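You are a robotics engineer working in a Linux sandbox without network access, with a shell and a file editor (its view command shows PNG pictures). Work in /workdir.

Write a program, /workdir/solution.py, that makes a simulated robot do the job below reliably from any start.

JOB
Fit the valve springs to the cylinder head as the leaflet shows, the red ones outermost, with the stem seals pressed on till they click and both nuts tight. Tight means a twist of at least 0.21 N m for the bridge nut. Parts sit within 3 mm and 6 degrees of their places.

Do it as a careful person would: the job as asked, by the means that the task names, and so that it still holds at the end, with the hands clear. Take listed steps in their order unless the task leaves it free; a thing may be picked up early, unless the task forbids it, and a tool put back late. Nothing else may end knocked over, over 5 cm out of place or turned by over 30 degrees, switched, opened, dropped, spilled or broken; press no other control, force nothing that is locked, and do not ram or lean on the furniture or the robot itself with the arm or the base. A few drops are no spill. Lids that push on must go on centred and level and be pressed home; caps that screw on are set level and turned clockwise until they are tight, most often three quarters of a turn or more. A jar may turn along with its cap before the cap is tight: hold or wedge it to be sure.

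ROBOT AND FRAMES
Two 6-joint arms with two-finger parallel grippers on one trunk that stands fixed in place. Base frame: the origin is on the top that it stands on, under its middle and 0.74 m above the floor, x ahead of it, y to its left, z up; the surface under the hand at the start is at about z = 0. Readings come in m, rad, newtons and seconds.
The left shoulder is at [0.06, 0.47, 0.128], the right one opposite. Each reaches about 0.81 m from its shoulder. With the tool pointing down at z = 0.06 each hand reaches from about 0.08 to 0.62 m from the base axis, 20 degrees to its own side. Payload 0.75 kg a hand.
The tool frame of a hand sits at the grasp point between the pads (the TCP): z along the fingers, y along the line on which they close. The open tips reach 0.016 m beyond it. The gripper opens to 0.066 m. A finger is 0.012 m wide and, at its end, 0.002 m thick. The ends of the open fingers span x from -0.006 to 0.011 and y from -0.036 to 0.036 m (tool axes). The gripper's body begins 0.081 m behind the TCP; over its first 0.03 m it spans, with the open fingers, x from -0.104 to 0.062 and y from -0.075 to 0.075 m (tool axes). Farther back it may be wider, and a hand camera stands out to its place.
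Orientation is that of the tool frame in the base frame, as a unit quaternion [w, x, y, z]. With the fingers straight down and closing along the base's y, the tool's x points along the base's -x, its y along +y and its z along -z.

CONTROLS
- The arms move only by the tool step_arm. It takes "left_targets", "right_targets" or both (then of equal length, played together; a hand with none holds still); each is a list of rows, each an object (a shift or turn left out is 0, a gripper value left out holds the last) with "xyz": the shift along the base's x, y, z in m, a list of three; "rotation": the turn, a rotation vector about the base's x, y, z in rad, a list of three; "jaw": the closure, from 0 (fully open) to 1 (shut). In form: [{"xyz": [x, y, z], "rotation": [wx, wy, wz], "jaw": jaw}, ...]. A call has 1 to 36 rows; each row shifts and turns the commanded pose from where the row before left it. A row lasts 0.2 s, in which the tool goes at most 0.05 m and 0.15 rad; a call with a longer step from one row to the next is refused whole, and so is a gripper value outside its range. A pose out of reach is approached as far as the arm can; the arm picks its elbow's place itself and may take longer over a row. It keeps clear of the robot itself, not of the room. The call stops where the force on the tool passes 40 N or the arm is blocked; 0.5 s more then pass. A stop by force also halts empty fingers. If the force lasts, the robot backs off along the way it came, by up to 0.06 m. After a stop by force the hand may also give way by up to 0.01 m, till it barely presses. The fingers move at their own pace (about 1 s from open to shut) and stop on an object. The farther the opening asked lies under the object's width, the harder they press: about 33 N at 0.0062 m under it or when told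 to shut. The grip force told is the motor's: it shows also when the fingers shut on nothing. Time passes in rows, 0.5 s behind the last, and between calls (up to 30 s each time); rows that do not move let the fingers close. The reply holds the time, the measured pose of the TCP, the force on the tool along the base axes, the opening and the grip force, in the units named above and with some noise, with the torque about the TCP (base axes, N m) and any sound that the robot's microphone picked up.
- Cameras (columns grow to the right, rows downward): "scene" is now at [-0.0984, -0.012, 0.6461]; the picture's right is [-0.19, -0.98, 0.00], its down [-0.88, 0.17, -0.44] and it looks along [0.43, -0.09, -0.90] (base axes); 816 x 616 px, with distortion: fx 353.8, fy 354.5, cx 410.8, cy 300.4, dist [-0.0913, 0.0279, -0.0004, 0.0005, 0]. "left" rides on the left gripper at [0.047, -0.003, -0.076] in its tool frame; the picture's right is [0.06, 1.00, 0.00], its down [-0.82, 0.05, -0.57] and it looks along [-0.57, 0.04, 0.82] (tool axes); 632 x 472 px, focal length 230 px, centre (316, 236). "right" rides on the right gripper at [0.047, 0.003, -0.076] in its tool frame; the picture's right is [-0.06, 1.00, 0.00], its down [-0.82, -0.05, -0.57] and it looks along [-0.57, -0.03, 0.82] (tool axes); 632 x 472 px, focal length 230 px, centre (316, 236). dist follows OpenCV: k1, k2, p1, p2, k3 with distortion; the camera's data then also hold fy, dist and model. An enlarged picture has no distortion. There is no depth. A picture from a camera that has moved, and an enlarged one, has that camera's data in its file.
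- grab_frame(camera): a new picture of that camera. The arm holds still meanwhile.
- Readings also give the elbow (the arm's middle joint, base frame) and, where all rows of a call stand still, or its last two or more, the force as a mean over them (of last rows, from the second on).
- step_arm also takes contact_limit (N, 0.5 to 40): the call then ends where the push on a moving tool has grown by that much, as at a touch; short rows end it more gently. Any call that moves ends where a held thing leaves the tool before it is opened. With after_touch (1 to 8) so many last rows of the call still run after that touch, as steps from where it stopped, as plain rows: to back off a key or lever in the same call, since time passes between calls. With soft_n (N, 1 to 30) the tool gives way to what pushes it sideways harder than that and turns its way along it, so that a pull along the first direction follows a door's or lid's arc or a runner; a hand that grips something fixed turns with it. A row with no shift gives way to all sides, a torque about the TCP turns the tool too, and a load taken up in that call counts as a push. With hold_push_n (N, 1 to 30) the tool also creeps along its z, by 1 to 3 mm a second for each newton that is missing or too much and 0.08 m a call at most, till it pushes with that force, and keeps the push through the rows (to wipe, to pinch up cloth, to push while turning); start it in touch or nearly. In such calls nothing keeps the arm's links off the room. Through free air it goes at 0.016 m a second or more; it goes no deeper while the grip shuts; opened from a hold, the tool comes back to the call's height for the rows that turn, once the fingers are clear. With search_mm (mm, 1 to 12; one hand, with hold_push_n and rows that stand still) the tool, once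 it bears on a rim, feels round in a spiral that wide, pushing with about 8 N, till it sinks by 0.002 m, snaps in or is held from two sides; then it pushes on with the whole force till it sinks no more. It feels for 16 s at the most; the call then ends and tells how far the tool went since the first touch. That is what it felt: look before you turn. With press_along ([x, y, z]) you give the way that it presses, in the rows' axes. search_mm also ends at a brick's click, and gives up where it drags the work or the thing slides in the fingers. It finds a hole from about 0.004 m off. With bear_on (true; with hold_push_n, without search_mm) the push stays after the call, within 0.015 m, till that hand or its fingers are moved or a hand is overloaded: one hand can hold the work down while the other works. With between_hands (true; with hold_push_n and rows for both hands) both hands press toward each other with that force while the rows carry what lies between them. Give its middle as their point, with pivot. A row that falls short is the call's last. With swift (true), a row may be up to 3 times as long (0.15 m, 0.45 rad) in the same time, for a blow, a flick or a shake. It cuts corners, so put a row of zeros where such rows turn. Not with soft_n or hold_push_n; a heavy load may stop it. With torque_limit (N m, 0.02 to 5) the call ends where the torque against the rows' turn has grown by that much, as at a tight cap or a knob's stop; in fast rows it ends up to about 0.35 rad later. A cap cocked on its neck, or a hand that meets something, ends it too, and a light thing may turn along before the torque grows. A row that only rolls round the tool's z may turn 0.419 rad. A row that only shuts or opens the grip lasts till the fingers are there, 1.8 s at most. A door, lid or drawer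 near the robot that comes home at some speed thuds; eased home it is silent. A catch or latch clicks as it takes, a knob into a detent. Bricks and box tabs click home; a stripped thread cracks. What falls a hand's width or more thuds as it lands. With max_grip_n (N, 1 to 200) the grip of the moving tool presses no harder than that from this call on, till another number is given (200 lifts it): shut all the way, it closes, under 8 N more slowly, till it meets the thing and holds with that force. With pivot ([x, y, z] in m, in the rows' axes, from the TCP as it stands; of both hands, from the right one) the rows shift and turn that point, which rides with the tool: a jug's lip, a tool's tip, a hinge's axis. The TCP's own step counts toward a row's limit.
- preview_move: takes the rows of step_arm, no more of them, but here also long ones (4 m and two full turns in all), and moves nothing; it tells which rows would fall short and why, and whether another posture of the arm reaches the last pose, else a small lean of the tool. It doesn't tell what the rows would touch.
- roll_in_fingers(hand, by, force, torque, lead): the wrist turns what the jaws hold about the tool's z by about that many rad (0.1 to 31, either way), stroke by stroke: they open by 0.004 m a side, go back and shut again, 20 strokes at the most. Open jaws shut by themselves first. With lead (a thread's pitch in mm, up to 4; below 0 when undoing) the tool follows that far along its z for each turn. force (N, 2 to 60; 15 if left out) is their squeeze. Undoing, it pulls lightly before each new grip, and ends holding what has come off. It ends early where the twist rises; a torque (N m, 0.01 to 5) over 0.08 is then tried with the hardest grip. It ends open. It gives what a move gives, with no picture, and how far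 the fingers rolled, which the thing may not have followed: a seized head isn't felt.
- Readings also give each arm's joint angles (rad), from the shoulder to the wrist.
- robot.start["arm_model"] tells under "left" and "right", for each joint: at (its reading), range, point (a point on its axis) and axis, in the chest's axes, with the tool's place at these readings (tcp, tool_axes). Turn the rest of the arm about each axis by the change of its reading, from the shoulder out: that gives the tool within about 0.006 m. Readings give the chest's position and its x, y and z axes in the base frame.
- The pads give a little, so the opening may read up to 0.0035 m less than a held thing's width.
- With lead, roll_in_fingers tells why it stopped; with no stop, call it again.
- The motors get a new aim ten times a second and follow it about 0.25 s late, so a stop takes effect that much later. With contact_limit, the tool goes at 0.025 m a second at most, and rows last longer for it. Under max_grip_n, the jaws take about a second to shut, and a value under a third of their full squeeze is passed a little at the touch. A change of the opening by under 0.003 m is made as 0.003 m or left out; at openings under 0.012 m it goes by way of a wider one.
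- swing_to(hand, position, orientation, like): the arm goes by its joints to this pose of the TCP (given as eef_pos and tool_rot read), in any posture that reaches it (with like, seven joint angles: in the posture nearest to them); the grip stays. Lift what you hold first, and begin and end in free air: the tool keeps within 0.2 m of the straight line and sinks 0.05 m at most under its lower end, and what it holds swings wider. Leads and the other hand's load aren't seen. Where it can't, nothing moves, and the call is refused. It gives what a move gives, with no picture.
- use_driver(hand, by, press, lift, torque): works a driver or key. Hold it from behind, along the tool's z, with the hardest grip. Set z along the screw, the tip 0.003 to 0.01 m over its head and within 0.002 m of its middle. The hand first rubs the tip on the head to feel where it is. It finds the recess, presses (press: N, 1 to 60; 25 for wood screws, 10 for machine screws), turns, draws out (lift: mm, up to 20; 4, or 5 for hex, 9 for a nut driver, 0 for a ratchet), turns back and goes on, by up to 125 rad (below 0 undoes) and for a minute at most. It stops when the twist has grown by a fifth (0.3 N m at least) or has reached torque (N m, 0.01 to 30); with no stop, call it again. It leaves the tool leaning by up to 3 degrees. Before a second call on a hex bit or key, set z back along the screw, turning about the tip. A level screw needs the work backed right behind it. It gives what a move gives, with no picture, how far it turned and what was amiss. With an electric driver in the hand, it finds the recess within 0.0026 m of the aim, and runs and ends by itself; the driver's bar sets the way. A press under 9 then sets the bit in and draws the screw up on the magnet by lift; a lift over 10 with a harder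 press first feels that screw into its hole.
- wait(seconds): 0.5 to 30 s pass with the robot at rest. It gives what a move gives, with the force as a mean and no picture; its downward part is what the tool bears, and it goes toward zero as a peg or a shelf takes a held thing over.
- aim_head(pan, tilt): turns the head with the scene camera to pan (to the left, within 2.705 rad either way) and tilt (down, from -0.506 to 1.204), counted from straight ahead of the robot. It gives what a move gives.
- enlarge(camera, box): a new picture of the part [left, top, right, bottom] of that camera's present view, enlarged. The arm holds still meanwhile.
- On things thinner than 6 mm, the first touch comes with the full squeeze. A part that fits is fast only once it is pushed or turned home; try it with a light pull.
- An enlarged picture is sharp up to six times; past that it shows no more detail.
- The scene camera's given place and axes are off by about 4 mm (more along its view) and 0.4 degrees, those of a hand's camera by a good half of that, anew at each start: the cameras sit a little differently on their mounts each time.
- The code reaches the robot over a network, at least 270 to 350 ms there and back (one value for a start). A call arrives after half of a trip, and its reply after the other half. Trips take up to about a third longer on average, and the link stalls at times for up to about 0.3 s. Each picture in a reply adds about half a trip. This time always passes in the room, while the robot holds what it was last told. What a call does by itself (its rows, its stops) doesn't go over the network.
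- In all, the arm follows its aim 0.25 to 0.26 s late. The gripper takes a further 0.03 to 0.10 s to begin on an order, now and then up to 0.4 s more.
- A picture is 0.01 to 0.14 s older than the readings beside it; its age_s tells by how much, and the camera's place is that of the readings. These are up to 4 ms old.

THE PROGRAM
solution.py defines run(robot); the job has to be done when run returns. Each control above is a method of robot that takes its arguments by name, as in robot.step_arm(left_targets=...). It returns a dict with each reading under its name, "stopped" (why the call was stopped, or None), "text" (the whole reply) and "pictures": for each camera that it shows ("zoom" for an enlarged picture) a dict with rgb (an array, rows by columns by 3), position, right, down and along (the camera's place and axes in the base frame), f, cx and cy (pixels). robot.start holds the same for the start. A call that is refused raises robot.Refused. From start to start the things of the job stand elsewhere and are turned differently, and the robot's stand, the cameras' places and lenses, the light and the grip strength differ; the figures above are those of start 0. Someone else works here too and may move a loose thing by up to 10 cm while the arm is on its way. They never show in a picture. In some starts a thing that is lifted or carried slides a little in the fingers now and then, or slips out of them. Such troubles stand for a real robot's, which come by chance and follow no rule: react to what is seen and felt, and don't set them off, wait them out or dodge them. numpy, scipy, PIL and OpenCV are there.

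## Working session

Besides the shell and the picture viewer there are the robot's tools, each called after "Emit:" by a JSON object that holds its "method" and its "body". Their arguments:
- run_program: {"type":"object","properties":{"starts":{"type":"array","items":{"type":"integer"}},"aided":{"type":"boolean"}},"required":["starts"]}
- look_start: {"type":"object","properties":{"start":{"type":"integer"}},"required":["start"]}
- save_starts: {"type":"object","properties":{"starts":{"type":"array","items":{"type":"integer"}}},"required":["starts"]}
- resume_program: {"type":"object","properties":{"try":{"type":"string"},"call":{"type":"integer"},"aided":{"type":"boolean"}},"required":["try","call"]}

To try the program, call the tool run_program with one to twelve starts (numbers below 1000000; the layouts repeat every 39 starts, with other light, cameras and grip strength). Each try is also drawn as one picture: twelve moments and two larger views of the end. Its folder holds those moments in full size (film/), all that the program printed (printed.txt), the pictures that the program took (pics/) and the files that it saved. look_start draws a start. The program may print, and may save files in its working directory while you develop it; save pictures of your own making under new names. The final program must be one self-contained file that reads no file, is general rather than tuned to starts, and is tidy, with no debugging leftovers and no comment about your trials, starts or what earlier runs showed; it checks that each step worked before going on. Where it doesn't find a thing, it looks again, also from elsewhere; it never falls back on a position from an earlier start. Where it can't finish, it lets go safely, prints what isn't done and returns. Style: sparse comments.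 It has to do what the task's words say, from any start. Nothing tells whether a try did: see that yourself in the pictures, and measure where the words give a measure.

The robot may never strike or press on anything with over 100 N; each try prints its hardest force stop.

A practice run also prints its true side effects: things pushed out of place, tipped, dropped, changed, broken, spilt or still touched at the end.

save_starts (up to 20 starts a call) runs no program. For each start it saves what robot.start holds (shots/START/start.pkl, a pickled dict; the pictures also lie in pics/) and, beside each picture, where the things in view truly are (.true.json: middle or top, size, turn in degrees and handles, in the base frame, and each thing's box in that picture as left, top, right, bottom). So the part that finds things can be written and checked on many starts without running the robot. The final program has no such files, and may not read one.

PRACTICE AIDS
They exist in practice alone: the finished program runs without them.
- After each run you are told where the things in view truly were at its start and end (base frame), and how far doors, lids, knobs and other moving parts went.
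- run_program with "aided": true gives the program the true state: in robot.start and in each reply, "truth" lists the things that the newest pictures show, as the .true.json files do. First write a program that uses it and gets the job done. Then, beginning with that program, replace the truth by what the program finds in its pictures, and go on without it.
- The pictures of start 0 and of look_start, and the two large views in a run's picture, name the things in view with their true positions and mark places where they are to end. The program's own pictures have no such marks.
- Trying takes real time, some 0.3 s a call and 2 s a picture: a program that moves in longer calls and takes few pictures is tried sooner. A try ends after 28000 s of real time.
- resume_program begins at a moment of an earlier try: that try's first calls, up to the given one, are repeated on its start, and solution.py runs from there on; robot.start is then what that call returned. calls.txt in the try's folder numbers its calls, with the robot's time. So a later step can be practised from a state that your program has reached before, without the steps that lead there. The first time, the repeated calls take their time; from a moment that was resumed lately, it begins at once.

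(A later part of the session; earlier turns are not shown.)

```bash
cd /workdir && ls && wc -l src/* && ls runs 2>/dev/null | tail -20; cat sm.sh lv.sh
```

```text
an1.py
an2.py
build.py
cal.py
cal_head.py
dm.py
dv.py
ed.py
exp
kin.py
lg.py
lv.sh
mont.py
old
ovb.py
pics
py
replay.py
runs
shots
sm.sh
solution.py
src
start0
tmp
truth.py
    96 src/a_geom.py
   443 src/b_vision.py
   198 src/c_things.py
   197 src/d_chart.py
   269 src/e_arm.py
   186 src/f_plan.py
   233 src/g_bench.py
   319 src/h_job.py
    97 src/z_dev.py
  2038 total
018_start5
019_start1
020_start5
021_start5
022_start1
022_start10
022_start13
022_start2
022_start31
022_start4
022_start6
022_start8
023_start13
023_start16
023_start17
023_start21
023_start29
023_start3
023_start30
023_start31
#!/bin/bash
# sm.sh RUN_startK : condensed log
grep -E "#####|TROUBLE|TRUTH|  grip|rest cost|fitting cost|end real|REFUSED|Error|force stop|blocked|found" runs/$1/log.txt | cut -c1-${2:-150}
#!/bin/bash
# lv.sh RUN_startK lo hi [width]
awk -v a=$2 -v b=$3 '$1>=a && $1<=b' runs/$1/log.txt | grep -v checkpoint | sed -E "s/\(\{'stops so far.*//; s/'press_along': \[0, 0, -1\]//; s/ +/ /g; s/\[ /[/g" | cut -c1-${4:-170}
```

```bash
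cd /workdir && cat src/h_job.py
```

```text
# ---------------------------------------------------------------- the job

STEPS = [(SEAL, STEMS[::-1]), (RED, STEMS[::-3]), (BLUE, STEMS[2:0:-1]), (RETAINER, STEMS), (BRIDGE, (0,)), (NUT, STUDS)]
STROKE, PITCH = 2.55, 1.25 * MM
SEATED, TIGHT, FIRM = 0.1, 0.22, 0.28


class Job(Bench):

    def __init__(self, robot):
        super().__init__(robot)
        self.setbacks = Trouble, robot.Refused, ValueError, cv2.error
        self.clicked, self.tight = set(), set()

    def prepare(self, attempt):
        view = self.overview((0.0, 0.25, -0.25)[attempt % 3])
        if HEAD not in self.chart.known:
            raise Trouble("the cylinder head is not to be seen")
        for arm in self.arms[::-1]:
            self.calibrate(arm)
        view.pose = self.scene_pose()
        self.search(view, (BRIDGE, RED, BLUE, SEAL, NUT, RETAINER))
        return True

    def take(self, arm, part, seat, reluctance):
        """Picks a part up."""
        kind, solids = part.kind, self.solids(part)
        drops = np.arange(-6, 6.1, 0.25)[:, None] * MM * UP
        lying = Part(kind, shifted(part.pose, rested(part, solids, drops, 3 * MM)))
        cost, tool, width = choose_grip(arm, lying, seat, solids, reluctance)
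        if not np.isfinite(cost):
            self.loose = sorted(self.loose, key=lambda other: other is part)
            raise Trouble(f"there is no room to grip a {kind.name}")
        offset = shifted(tool, -lying.middle)
        ahead = shifted(offset, -offset[:3, 2] * (kind.top + 0.008))
        lifts = np.arange(0, 0.08, 0.004)[:, None] * UP
        room = clearance(solids, shifted(ahead, lying.middle + lifts), fingers(width + 0.012))
        lift = lifts[(room > 0.007).argmax()]
        arm.jaws(width + 0.012)
        self.travel(arm, shifted(ahead, part.middle + lift))
        shot = arm.past_fingers(arm.look(around(part.middle, kind.size + 0.012)))
        arm.shunned.append(tool)
        if not self.recheck(shot, part, [part.pose], 0.012, LIKELY):
            raise Trouble(f"a {kind.name} is no longer where it was")
        arm.settle(shifted(ahead, part.middle + lift), UP * TIP, 1.5 * MM, 4 * MM, 3)
        if lift.any():
            arm.settle(shifted(ahead, part.middle), UP * TIP, 1.5 * MM, 3 * MM, 3, contact_limit=18)
        arm.settle(shifted(offset, part.middle), UP * TIP, 1 * MM, 0.8 * MM, 5, contact_limit=18)
        note("  miss", twist(shifted(offset, part.middle), arm.pose) * 1e3)  #dev
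        arm.jaws(0)
        note("  closed %.1f" % (arm.width * 1e3), "force", arm.force)  #dev
        if arm.width < width - 5 * MM:
            arm.jaws(width + 0.012)
            raise Trouble(f"the fingers missed a {kind.name}")
        self.forget(part)
        arm.held = Part(kind, centred(kind, inv(arm.pose) @ part.pose))
        arm.rise(0.03, 0.008)
        arm.shunned.pop()
        self.check_load(arm)

    def aimed(self, arm, rot, y, height):
        """The tool's pose, turned about like rot, that holds its part true and that far over its seat."""
        held, seat = arm.held, self.seat(arm.held.kind, y)
        axis = rot @ held.pose[:3, 2]
        rot = shortest_turn(axis * np.sign(axis[2]), UP) @ rot
        if held.kind is BRIDGE:
            axis = rot @ held.pose[:3, 1]
            rot = shortest_turn(axis * np.sign(axis @ seat[:3, 1]), seat[:3, 1]) @ rot
        return frame(rot, seat[:3, 3] + UP * height - rot @ held.middle)

    def hover(self, arm, rot, y):
        """Brings the held part just over its stem or stud."""
        kind = arm.held.kind
        entry = kind.entry - kind.seat
        self.travel(arm, self.aimed(arm, rot, y, entry + 0.018))
        for height, within in ((6 * MM, 1.5 * MM), (5 * MM, 0.6 * MM)):
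            if not self.sight(arm, arm.look()):
                self.overview()
                raise Trouble("the cylinder head is not where it was")
            self.check_load(arm)
            arm.settle(self.aimed(arm, rot, y, entry + height), carry(arm.held.pose, kind.ends), within, 3 * MM, 6)

    def let_go(self, arm):
        part, arm.held = arm.load, None
        arm.jaws(arm.width + 0.012)
        arm.rise(0.035, 0.008)
        return part

    def put_down(self, arm, heir):
        """Sets the held part on the table, for another grip."""
        kind, tool = arm.held.kind, choose_rest(arm, heir, self.solids())
        if tool is None:
            raise Trouble(f"there is no place to put a {kind.name} down")
        self.travel(arm, shifted(tool, UP * 0.022))
        self.check_load(arm)
        arm.slide(shifted(tool, UP * (0.005 - carry(tool, arm.held.hull)[:, 2].min())), 0.005)
        arm.push(1.5, 2)
        self.loose.insert(0, self.let_go(arm))

    def over_seat(self, part, y):
        """How far a part is from its seat: sideways, in height and in its tilt."""
        seat = self.seat(part.kind, y)
        axis = part.pose[:3, 2] * (np.sign(part.pose[2, 2]) if part.kind.either_way else 1)
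        off = part.middle - seat[:3, 3]
        note("  over seat", off * 1e3, "tilt %.1f" % (angle(axis, UP) / DEG))  #dev
        return norm(off[:2]), off[2], angle(axis, UP)

    def insert(self, arm, rot, y):
        """Lets the held part down its stem or stud."""
        kind = arm.held.kind
        arm.shunned.append(self.aimed(arm, rot, y, 0))
        self.hover(arm, rot, y)
        checkpoint(self, "hover_%s%d" % (kind.name[:3], y), rot=rot, y=y)  #dev
        height = kind.entry - kind.seat - 4 * MM
        arm.slide(self.aimed(arm, rot, y, height), 0.003)
        for force in (3, 5.5, 7.5):
            heard = arm.push(force, 1 + height / 0.014) + (arm.push(2, 0.8) if force > 3 else "")
            if "snap" in heard and kind is SEAL:
                self.clicked.add(y)
            self.sight(arm, arm.look())
            self.check_load(arm)
            aside, height, tilt = self.over_seat(arm.load, y)
            if aside > 4.5 * MM or tilt > 12 * DEG:
                break
            if height < kind.slack:
                return self.let_go(arm)
        raise Trouble(f"a {kind.name} did not go on")

    def inspect(self, arm, kind, y, height=0.0):
        """The part on this stem or stud; if it does not sit right, it counts as loose again."""
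        self.fitted = [place for place in self.fitted if place != (kind, y)]
        part = Part(kind, shifted(self.seat(kind, y), UP * height))
        self.loose.insert(0, part)
        shot = arm.past_fingers(arm.look(around(part.middle, kind.size + 0.012)))
        truth(kind.name, self.seat(kind, y)[:3, 3])  #dev
        if not (self.recheck(shot, part, [part.pose], 0.01, 1.5 * LIKELY) and self.accept(part, y)):
            raise Trouble(f"a {kind.name} does not sit right")
        return part

    def accept(self, part, y):
        """Counts a part as fitted if it sits right."""
        aside, height, tilt = self.over_seat(part, y)
        kind = part.kind
        if aside > 2.6 * MM or not -3 * MM < height < kind.slack or tilt > (10 if kind is SEAL else 5.5) * DEG:
            return False
        self.forget(part)
        self.fitted.append((kind, y))
        return True

    def advance(self, kind, y, attempt):
        """Gets a part of this kind into its place, or a grip nearer to that."""
        seat, reluctance = self.seat(kind, y), min(0.6 * attempt, 2.5)
        arm = next((arm for arm in self.arms if arm.held), None)
        if arm is None:
            arm, part = self.find(kind, seat)
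            if self.accept(part, y):
                return True
            self.take(arm, part, seat, reluctance)
        costs, tools = fitting(arm, kind, arm.held.pose[None], np.array([arm.width]), seat, self.solids())
        note("  fitting cost %.1f" % costs[0], arm.side, "lean %.0f" % (angle(tools[0, :3, 2], -UP) / DEG))  #dev
        if costs[0] > REGRASP + reluctance:
            self.put_down(arm, self.nearest_arm(seat[:3, 3]))
            return False
        self.insert(arm, tools[0, :3, :3], y)
        self.sight(arm, arm.look())
        self.inspect(arm, kind, y, 7.5 * MM * (kind is NUT))
        return True

    def ensure(self, kind, y):
        if (kind, y) not in self.fitted:
            self.persist(self.advance, kind, y)

    def press_on(self, y, attempt):
        """Presses a seal home with the fingertips, either side of the stem."""
        self.ensure(SEAL, y)
        arm = self.nearest_arm(self.seat(SEAL, y)[:3, 3])
        held = held_at(DOWN, UP * SEAL.top, 3.5, 0)
        tool = best_turns(arm, self.seat(SEAL, y) @ SPINS, held[None], np.array([0.004]), self.solids())[1][0]
        arm.shunned.append(tool)
        arm.jaws(0.02)
        self.travel(arm, shifted(tool, UP * 0.04))
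        self.sight(arm, arm.look())
        goal = frame(tool[:3, :3], self.seat(SEAL, y)[:3, 3] - tool[:3, :3] @ held[:3, 3])
        arm.slide(shifted(goal, UP * 0.016), 0.005)
        arm.jaws(0.0085)
        arm.settle(shifted(goal, UP * 0.013), UP * TIP, 0.7 * MM, 3 * MM, 6)
        if "snap" in arm.push(30 if attempt else 26, 3) + arm.push(1, 2.4):
            self.clicked.add(y)
        arm.rise(0.04)
        arm.jaws(0.026)
        self.sight(arm, arm.look())
        height = self.over_seat(self.inspect(arm, SEAL, y), y)[1]
        return y in self.clicked or attempt >= 3 and height < 0.7 * MM

    def over_nut(self, y, roll):
        self.ensure(NUT, y)
        seat = self.seat(NUT, y)[:3, 3]
        arm = self.nearest_arm(seat)
        arm.jaws(0.044)
        self.travel(arm, arm.upright(seat + UP * 0.05, roll))
        self.sight(arm, arm.look())
        return arm

    def stroke(self, arm, nut, start, end, torque):
        """Turns a nut with one grip, between these angles of the wrist; tells whether the twist grew to the torque."""
        tool, short = arm.upright(nut.middle + UP * (TIP - 2.5 * MM), start), abs(end - start) < 1
        arm.settle(shifted(tool, -tool[:3, 0] * (3 if short else 1) * MM), UP * TIP, 0.8 * MM, 1.5 * MM, 5)
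        arm.jaws(0)
        if arm.width < 2 * NUT.radius - 4 * MM:
            raise Trouble("the fingers missed a nut")
        stopped = arm.roll(end, (end - start) * PITCH / 4, 0.04 if short else 0.142, torque_limit=torque)
        note("  stroke", torque, stopped, "q6 %.2f" % arm.joints[5], _D["last"][arm.side + "_torque"], _D["last"].get("heard"), "nut in tool", carry(inv(arm.pose), nut.middle) * 1e3)  #dev
        arm.jaws(0.044)
        if stopped and "torque" not in stopped:
            raise Trouble(f"the {arm.side} arm was stopped: {stopped}")
        return bool(stopped)

    def run_down(self, y, gap, attempt):
        """Turns a nut down to this gap over the bridge, or till it bears."""
        arm, height = self.over_nut(y, -STROKE), 4 * MM
        for _ in range(12):
            nut = self.inspect(arm, NUT, y, height)
            height = self.over_seat(nut, y)[1]
            end, low = min((height - gap) / PITCH * 2 * np.pi - STROKE, STROKE), height < 2.5 * MM
            stopped = end > 1.5 - STROKE and self.stroke(arm, nut, -STROKE, end, SEATED if low else TIGHT)
            if stopped and not low:
                self.stroke(arm, nut, arm.joints[5], -STROKE, FIRM)
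                break
            if stopped or end < STROKE:
                arm.rise(0.035, 0.008)
                return True
            arm.roll(-STROKE, -MM, 0.142)
            height -= STROKE / np.pi * PITCH
        raise Trouble("a nut does not go down its stud")

    def tighten(self, y, attempt):
        """Tightens a nut in strokes too short for the fingers to roll off it."""
        if attempt:
            self.run_down(y, -3 * MM, attempt)
        arm = self.over_nut(y, 0)
        for torque in [FIRM] * 6 + [TIGHT] * 3:
            nut = self.inspect(arm, NUT, y)
            if self.over_seat(nut, y)[1] < 2 * MM and self.stroke(arm, nut, 0, 0.35, torque):
                self.tight.add(y)
                break
            arm.roll(0, -MM, 0.1)
        arm.rise(0.035, 0.008)
        return y in self.tight

    def persist(self, step, *arguments):
        """Tries a step until it has worked."""
        why = "it did not work"
        for attempt in range(10):
            note("#####", step.__name__, *[getattr(a, "name", a) for a in arguments], "attempt", attempt)  #dev
            checkpoint(self, "%s_%s_%d" % (step.__name__[:3], "".join(str(getattr(a, "name", a))[:4].strip() for a in arguments), attempt))  #dev
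            try:
                if step(*arguments, attempt):
                    for arm in self.arms:
                        arm.shunned, self.poor_views = [], []
                    return
            except self.setbacks as setback:
                why = str(setback)
                note("TROUBLE", setback if isinstance(setback, Trouble) else traceback.format_exc())  #dev
                for arm in self.arms:
                    self.back_off(arm)
        raise Stuck(why)

    def back_off(self, arm):
        with suppress(*self.setbacks):
            if not arm.held and arm.width > 0.012:
                arm.jaws(arm.width + 0.004)
            if arm.pose[2, 3] < 0.2:
                arm.rise(0.03)

    def work(self):
        self.persist(self.prepare)
        for kind, places in STEPS:
            for y in places:
                self.ensure(kind, y)
                if kind is SEAL and y not in self.clicked:
                    self.persist(self.press_on, y)
            self.loose = [part for part in self.loose if part.kind is not kind]
        # A nut that bore on the bridge while the other was still high would tip it.
        for y, gap in zip(STUDS + STUDS[:1], (MM, -3 * MM, -3 * MM)):
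            self.persist(self.run_down, y, gap)
        for y in STUDS:
            self.persist(self.tighten, y)

    def retire(self):
        """Sets down what is still held and takes the hands out of the way."""
        for arm in self.arms:
            with suppress(*self.setbacks):
                if arm.held:
                    self.put_down(arm, arm)
            with suppress(*self.setbacks):
                if arm.held:
                    arm.push(2, 7)
                    self.let_go(arm)
            with suppress(*self.setbacks):
                self.park(arm)

    def undone(self):
        missing = [(kind, sum((kind, y) not in self.fitted for y in places)) for kind, places in STEPS]
        counts = [(f"{kind.name} not fitted", count) for kind, count in missing]
        counts += [("seal not heard to click", len(STEMS) - len(self.clicked)),
                   ("nut not tight", len(STUDS) - len(self.tight))]
        return [f"{count} x {what}" for what, count in counts if count]


def run(robot):
    job = Job(robot)
    try:
        job.work()
    except Stuck as stuck:
        print(f"Stopped: {stuck}.")
    job.retire()
    print("Not done: " + ", ".join(job.undone()) + "." if job.undone() else "All parts are fitted and both nuts are tight.")
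```

```bash
cd /workdir && cat src/a_geom.py src/e_arm.py
```

```text
"""Fits stem seals, springs, retainers, bridge and nuts to the cylinder head."""
import copy
import itertools
from contextlib import suppress
from functools import cache, cached_property

import cv2
import numpy as np
from scipy import ndimage
from scipy.spatial import cKDTree
from scipy.spatial.transform import Rotation

MM = 0.001
DEG = np.pi / 180
EX, EY, UP = np.eye(3)
DOWN = np.diag([-1.0, 1.0, -1.0])


# ---------------------------------------------------------------- geometry

def norm(v):
    return np.linalg.norm(v, axis=-1)


def unit(v):
    return v / (norm(v)[..., None] + 1e-12)


def turn(vector):
    return Rotation.from_rotvec(vector).as_matrix()


def turn_vector(rot):
    return Rotation.from_matrix(rot).as_rotvec()


def about(axis, angles):
    return turn(np.multiply.outer(angles, axis))


def frame(rot=np.eye(3), pos=(0, 0, 0)):
    pose = np.zeros(np.broadcast_shapes(np.shape(rot)[:-2], np.shape(pos)[:-1]) + (4, 4))
    pose[..., :3, :3], pose[..., :3, 3], pose[..., 3, 3] = rot, pos, 1
    return pose


def inv(pose):
    return np.linalg.inv(pose)


def carry(pose, points):
    if pose.ndim > 2:
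        return points @ pose[:, :3, :3].swapaxes(1, 2) + pose[:, None, :3, 3]
    return np.asarray(points) @ pose[:3, :3].T + pose[:3, 3]


def shifted(pose, by):
    return frame(pose[..., :3, :3], pose[..., :3, 3] + by)


def heading(pose):
    return np.arctan2(pose[1, 0], pose[0, 0])


def angle(a, b):
    return np.arccos(np.clip(unit(a) @ unit(b), -1, 1))


def shortest_turn(a, b):
    normal = np.cross(a, b)
    if norm(normal) < 1e-9:
        normal = np.cross(a, (0.6, 0.64, 0.48))
    return turn(unit(normal) * angle(a, b))


def axis_frame(axis, pos):
    return frame(shortest_turn(UP, axis), pos)


def twist(goal, pose):
    """Shift and turn that take pose to goal."""
    return np.r_[goal[:3, 3] - pose[:3, 3], turn_vector(goal[:3, :3] @ pose[:3, :3].T)]


def twisted(pose, by):
    return frame(turn(by[3:]) @ pose[:3, :3], pose[:3, 3] + by[:3])


def circle(count):
    a = np.arange(count) * 2 * np.pi / count
    return np.c_[np.cos(a), np.sin(a), 0 * a]


def spread(shift, rotation):
    """Information matrix of a pose that is known to within these errors."""
    return np.diag(np.r_[np.ones(3) / shift, np.ones(3) / rotation] ** 2)


# ---------------------------------------------------------------- the arms

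class Trouble(Exception):
    """A step that did not work and may be tried again."""


class Stuck(Exception):
    """A step that is given up."""


OPEN, TIP = 66 * MM, 15.8 * MM
LOWEST = np.array([-2.6, -1.5, 0.5, -2.4, 0.3, -2.85])
HIGHEST = np.array([2.6, 1.15, 2.8, 2.4, 2.1, 2.85])


def finger(back, across, out, half_width):
    """A point of the finger on the +y side: back from its tip, across and out from 0 to 1; in mm."""
    near, far = -1.5 - 0.36 * back, 8.5 + 0.19 * back + 0.9 * min(max(back - 44, 0), 11)
    inner, outer = 0.1 * back, min(1.6 + 0.467 * back, 27)
    return near + across * (far - near), half_width + inner + out * (outer - inner), TIP / MM - back


def fingers(width, backs=(0, 3, 7, 12, 18, 25, 34, 44, 56, 70, 85)):
    one = [finger(back, across, out, width / 2 / MM) for back in backs
           for across, out in ((0, 0), (1, 0), (0, 1), (0.5, 1), (1, 1), (0, 0.5), (1, 0.5))]
    return np.r_[one, np.multiply(one, (1, -1, 1))] * MM


def finger_edges(width):
    ends = [((0, 0, 0), (0, 1, 0)), ((1, 0, 0), (38, 0, 0)), ((1, 1, 1), (28, 1, 1)), ((1, 1, 0), (28, 1, 0))]
    lines = np.array([[finger(*end, width / 2 / MM) for end in pair] for pair in ends])
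    return Wire(np.r_[lines, lines * (1, -1, 1)], 1.5 * MM)


BODY = np.array([(x, y, -78) for x in (-30, 0, 32, 65) for y in (-78, -52, -26, 0, 26, 52, 78)]
                + [(x, y, -125) for x in (-30, 18, 65) for y in (-78, -26, 26, 78)]
                + [(x, y, z) for x in (-65, -107) for y in (-30, 0, 30) for z in (-102, -130, -160, -190)]
                + [(x, y, z) for x, y in ((-45, 0), (45, 0), (0, -45), (0, 45)) for z in (-170, -220)]) * MM
SIGHT = np.linspace((39, 0, -60), (15, 0, -10), 8) * MM
CASING = standing((47.5, 78, 25), 17.5, z=-128), standing((40, 30, 45), -67, z=-192)


def clearance(solids, poses, points):
    """For each pose, how near these points of the tool come to the solids or the table (up to 3 cm)."""
    cloud = carry(poses, points).astype(np.float32)
    gaps = np.minimum(cloud[..., 2] + MM, 0.03)
    for solid in solids:
        corners = solid.corners
        low, high = corners.min(0) - 0.03, corners.max(0) + 0.03
        near = (cloud[..., 2] < high[2]) & (cloud[..., 1] > low[1]) & (cloud[..., 1] < high[1]) \
            & (cloud[..., 0] > low[0]) & (cloud[..., 0] < high[0])
        gaps[near] = np.minimum(gaps[near], solid.gap(cloud[near]) + solid.loose * MM)
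    return gaps.min(1)


def body_clearance(solids, poses):
    """The same for the gripper's body, between whose points a thin thing could pass."""
    room = clearance(solids, poses, BODY)
    tips = [carry(solid.pose, UP * solid.half[1]) for solid in solids if len(solid.half) == 2 and solid.half[0] < 6 * MM]
    for box in CASING if tips else ():
        room = np.minimum(room, box.gap(carry(inv(poses), np.array(tips))).min(1) - 3 * MM)
    return room


def eased(count):
    return (1 - np.cos(np.arange(1, count + 1) * np.pi / count)) / 2


class Arm:
    """Poses given to an arm and read from it are the tool's true ones, as far as the chart knows."""

    def __init__(self, robot, side, chart):
        self.robot, self.side, self.chart = robot, side, chart
        self.read(robot.start)
        self.lens = Shot.of(robot.start["pictures"][side])
        self.mount = self.told_mount = inv(forward(side, self.joints)) @ self.lens.pose
        self.aim = self.joints + self.lag(self.joints, 0)
        self.held, self.shunned, self.calibrated = None, [], False

    def read(self, reply):
        w, x, y, z = reply[self.side + "_tool_rot"]
        self.joints = backward(self.side, frame(Rotation.from_quat((x, y, z, w)).as_matrix(), reply[self.side + "_eef_pos"]))
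        self.width, self.force = reply[self.side + "_grip_width"], np.array(reply[self.side + "_wrist_force"])
        return reply

    @property
    def pose(self):
        return forward(self.side, self.joints + self.chart[self.side])

    @property
    def load(self):
        return Part(self.held.kind, self.pose @ self.held.pose)

    def lag(self, joints, sides):
        """How far the joints stay behind their aims: by their weight, and by friction on the side they came from."""
        out = UPPER_ARM * np.sin(joints[..., 1:2] + UPPER_BEND) * np.eye(6)[1]
        return sides * (np.array([4.2, 6.5, 7.5, 2.3, 2, 3.8]) * 1e-3 + 0.026 * out) - 0.06 * out - (0, 0.008, 0.003, 0, 0, 0)

    def strain(self, poses):
        """0 for an easy posture, more near the arm's limits, infinite beyond them."""
        q = backward(self.side, poses) - self.chart[self.side]
        room = np.minimum(q - LOWEST, HIGHEST - q).min(-1)
        room = np.minimum(room, np.maximum(1.9 - abs(q[..., 5]), 1.45 - q[..., 4]))
        return np.where(room < 0, np.inf, (1 - room / 0.3).clip(0) ** 2)

    def rows(self, path):
        targets = np.r_[[self.joints] * 4, path - self.chart[self.side]]
        sides = ((targets[4:] - targets[:-4]) / 0.0015).clip(-1, 1)
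        aims = targets[4:] + self.lag(targets[4:], sides)
        poses, rows = forward(self.side, np.r_[[self.aim], aims]), []
        for step in map(twist, poses[1:], poses):
            count = int(max(norm(step[:3]) / 0.048, norm(step[3:]) / 0.145)) + 1
            rows += [{"xyz": (step[:3] / count).tolist(), "rotation": (step[3:] / count).tolist()}] * count
        return rows, aims[-1], sides[-1]

    def step(self, rows, **options):
        reply = self.read(self.robot.step_arm(**{self.side + "_targets": rows}, **options))
        if reply["stopped"]:
            self.aim = self.joints + self.lag(self.joints, 0)
        if self.held and (self.width < 7 * MM or "left the tool" in (reply["stopped"] or "")):
            name, self.held = self.held.kind.name, None
            raise Trouble(f"a {name} slipped out of the {self.side} hand")
        return reply

    def play(self, path, trust=1.0, **options):
        """Runs through the joint angles, a row each, then mends the idea of where the aim is; gives why it stopped."""
        rows, aim, sides = self.rows(path)
        for first in range(0, len(rows), 36):
            stopped = self.step(rows[first:first + 36], **options)["stopped"]
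            if stopped:
                return stopped
        least, most = (self.joints + self.lag(self.joints, np.where(abs(sides) < 1, end, sides)) for end in (-1, 1))
        self.aim = aim + trust * (aim.clip(least, most) - aim)

    def timed(self, path, pace):
        """The joint path, as rows that start and end gently and go at most about pace a row."""
        poses = forward(self.side, path)
        steps = np.array(list(map(twist, poses[1:], poses)))
        way = np.r_[0, np.cumsum(np.maximum(norm(steps[:, :3]) / pace, norm(steps[:, 3:]) / 0.14) + 1e-6)]
        ticks = eased(int(1.5 * way[-1]) + 2) * way[-1]
        return np.transpose([np.interp(ticks, way, column) for column in path.T])

    def line(self, goal, pace=0.012):
        start = self.pose
        poses = np.array([twisted(start, twist(goal, start) * k / 8) for k in range(9)])
        return self.timed(backward(self.side, poses), pace)

    def go(self, path, trust=1.0, **options):
        stopped = self.play(path, trust, **options)
        if stopped:
            raise Trouble(f"the {self.side} arm was stopped: {stopped}")

    def slide(self, goal, pace=0.012, **options):
        self.go(self.line(self.drawn_in(goal), pace), **options)

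    def drawn_in(self, poses):
        """The poses, moved level toward the shoulder as far as it takes to reach them."""
        wrist = poses[..., :3, 3] - poses[..., :3, 2] * HAND - SHOULDER[self.side]
        over = norm(wrist[..., :2]) - np.sqrt((0.599 ** 2 - wrist[..., 2] ** 2).clip(0.01))
        return shifted(poses, -unit(wrist * (1, 1, 0)) * over.clip(0)[..., None])

    def room(self, solids, poses, width=None):
        """For each pose, how near the hand and what it holds come to the solids."""
        points = [fingers(width or self.width)] + ([self.held.hull] if self.held else [])
        return np.minimum(clearance(solids, poses, np.vstack(points)), body_clearance(solids, poses))

    def travel(self, goal, solids):
        """To the goal by way of the joints, and just high enough to clear the solids."""
        ends = self.joints + self.chart[self.side], backward(self.side, goal)
        poses = forward(self.side, np.linspace(*ends, 41))
        lift, solids = np.zeros(len(poses)), [solid for solid in solids if solid.corners[:, 2].max() < 0.35]
        if body_clearance(solids, self.drawn_in(poses[-1:]))[0] < 0:
            raise Trouble(f"there is no room for the {self.side} hand")
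        for _ in range(30):
            short = (0.018 - self.room(solids, self.drawn_in(shifted(poses, lift[:, None] * UP)))).clip(0, 0.03)
            if short.max() < 2 * MM:
                break
            lift += short * 1.2
        lift = np.maximum(lift, ndimage.gaussian_filter1d(ndimage.maximum_filter1d(lift, 7), 1.5, mode="nearest"))
        legs = [shifted(poses[0], np.linspace(0, lift[0], 6)[:, None] * UP), shifted(poses, lift[:, None] * UP),
                shifted(poses[-1], np.linspace(lift[-1], 0, 6)[:, None] * UP)]
        self.go(np.vstack([self.timed(backward(self.side, self.drawn_in(leg)), pace)
                           for leg, pace, rise in zip(legs, (0.025, 0.042, 0.02), (lift[0], 1, lift[-1])) if rise > MM]))

    def settle(self, goal, points, within, height, tries, **options):
        """Corrects until these points of the tool are that near to where the goal has them, sideways and in height."""
        stops = 0
        for attempt in range(tries):
            miss = (carry(goal, points) - carry(self.pose, points)) / (1 + 0.15 * attempt)
            if norm(miss[..., :2]).max() < within and abs(miss[..., 2]).max() < height:
                return
            stopped = self.play(self.line(goal), 0.6, **options)
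            stops += bool(stopped)
            if stopped and (stops > 1 or not options) or norm(self.force) > 26:
                raise Trouble(f"the {self.side} hand met something")

    def jaws(self, width, **options):
        self.step([{"jaw": float(np.clip(1 - width / OPEN, 0, 1))}], **options)

    def push(self, force, seconds):
        """Presses straight down; gives what was heard."""
        rows = [{}] * min(round(seconds * 5), 36)
        reply = self.step(rows, hold_push_n=float(force), press_along=[0, 0, -1])
        if not reply["stopped"]:
            self.aim = self.joints + self.lag(self.joints, self.sides(-UP))
        return reply.get("heard") or ""

    def upright(self, point, roll):
        """The tool's pose straight down at a point, with the wrist at this angle."""
        return forward(self.side, np.r_[backward(self.side, frame(DOWN, point))[:5], roll])

    def roll(self, to, sink, pace, **options):
        """Turns the wrist to an angle while the tool sinks; gives why it stopped."""
        start, end = self.joints + self.chart[self.side], backward(self.side, shifted(self.pose, -UP * sink))
        return self.play(np.linspace(start, np.r_[end[:5], to], int(abs(to - start[5]) / pace) + 2)[1:], **options)

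    def sides(self, way):
        """The way each joint turns when the tool goes this way."""
        return ((backward(self.side, shifted(self.pose, way * 0.005)) - backward(self.side, self.pose)) / 0.0015).clip(-1, 1)

    def rise(self, height, pace=0.012):
        goal = self.drawn_in(shifted(self.pose, UP * height))
        self.slide(goal, pace)
        if goal[2, 3] - self.pose[2, 3] > height / 3:
            self.slide(goal, pace)

    def look(self, points=None):
        """A picture from the hand, enlarged to these points if any are given."""
        if points is None:
            picture = self.robot.grab_frame(camera=self.side)["pictures"][self.side]
        else:
            self.lens.pose = self.pose @ self.mount
            box = self.lens.box(points)
            picture = self.robot.enlarge(camera=self.side, box=box)["pictures"]["zoom"]
        shot = Shot.of(picture)
        self.joints = backward(self.side, shot.pose @ inv(self.told_mount))
        shot.pose = self.pose @ self.mount
        return shot

    def past_fingers(self, shot):
        """A copy of the picture in which the fingers are left out."""
        shot = shot.copy()
        for backs in ((0, 44), (44, 56, 80)):
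            for points in np.split(carry(self.pose, fingers(self.width, backs)), 2):
                shot.hide(points, shot.f * 0.01)
        return shot

    def blind(self, poses, points):
        """For each pose, the share of these points that the hand's camera would not show."""
        self.lens.pose = self.pose @ self.mount
        shot = self.past_fingers(self.lens)
        return 1 - shot.sample(shot.clear, shot.pixels(carry(self.pose @ inv(poses), points))).mean(1)

    def find_fingers(self):
        """Sets the camera's mount by where it shows the fingers."""
        self.jaws(0.036)
        shape = finger_edges(self.width)
        shot = self.look(carry(self.pose, shape.points * 1.2))
        ray = unit(self.pose[:3, 3] - shot.eye)
        view = shot.facing(self.pose[:3, 3], 0.35 * MM, 0.055)
        pose = sweep(view, shape, [shifted(self.pose, ray * d * MM) for d in range(-6, 7, 2)], 20)[0][1]
        pose, _ = fit(shot, shape, frame(self.pose[:3, :3], pose[:3, 3]), (5, 3, 2, 2), spread(2 * MM, 0.003))
        note("fingers", self.side, agreement(shot, shape, pose), twist(pose, self.pose) * 1000)  #dev
        if agreement(shot, shape, pose) < 0.4:
            return False
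        self.mount = inv(pose) @ shot.pose
        return True
```

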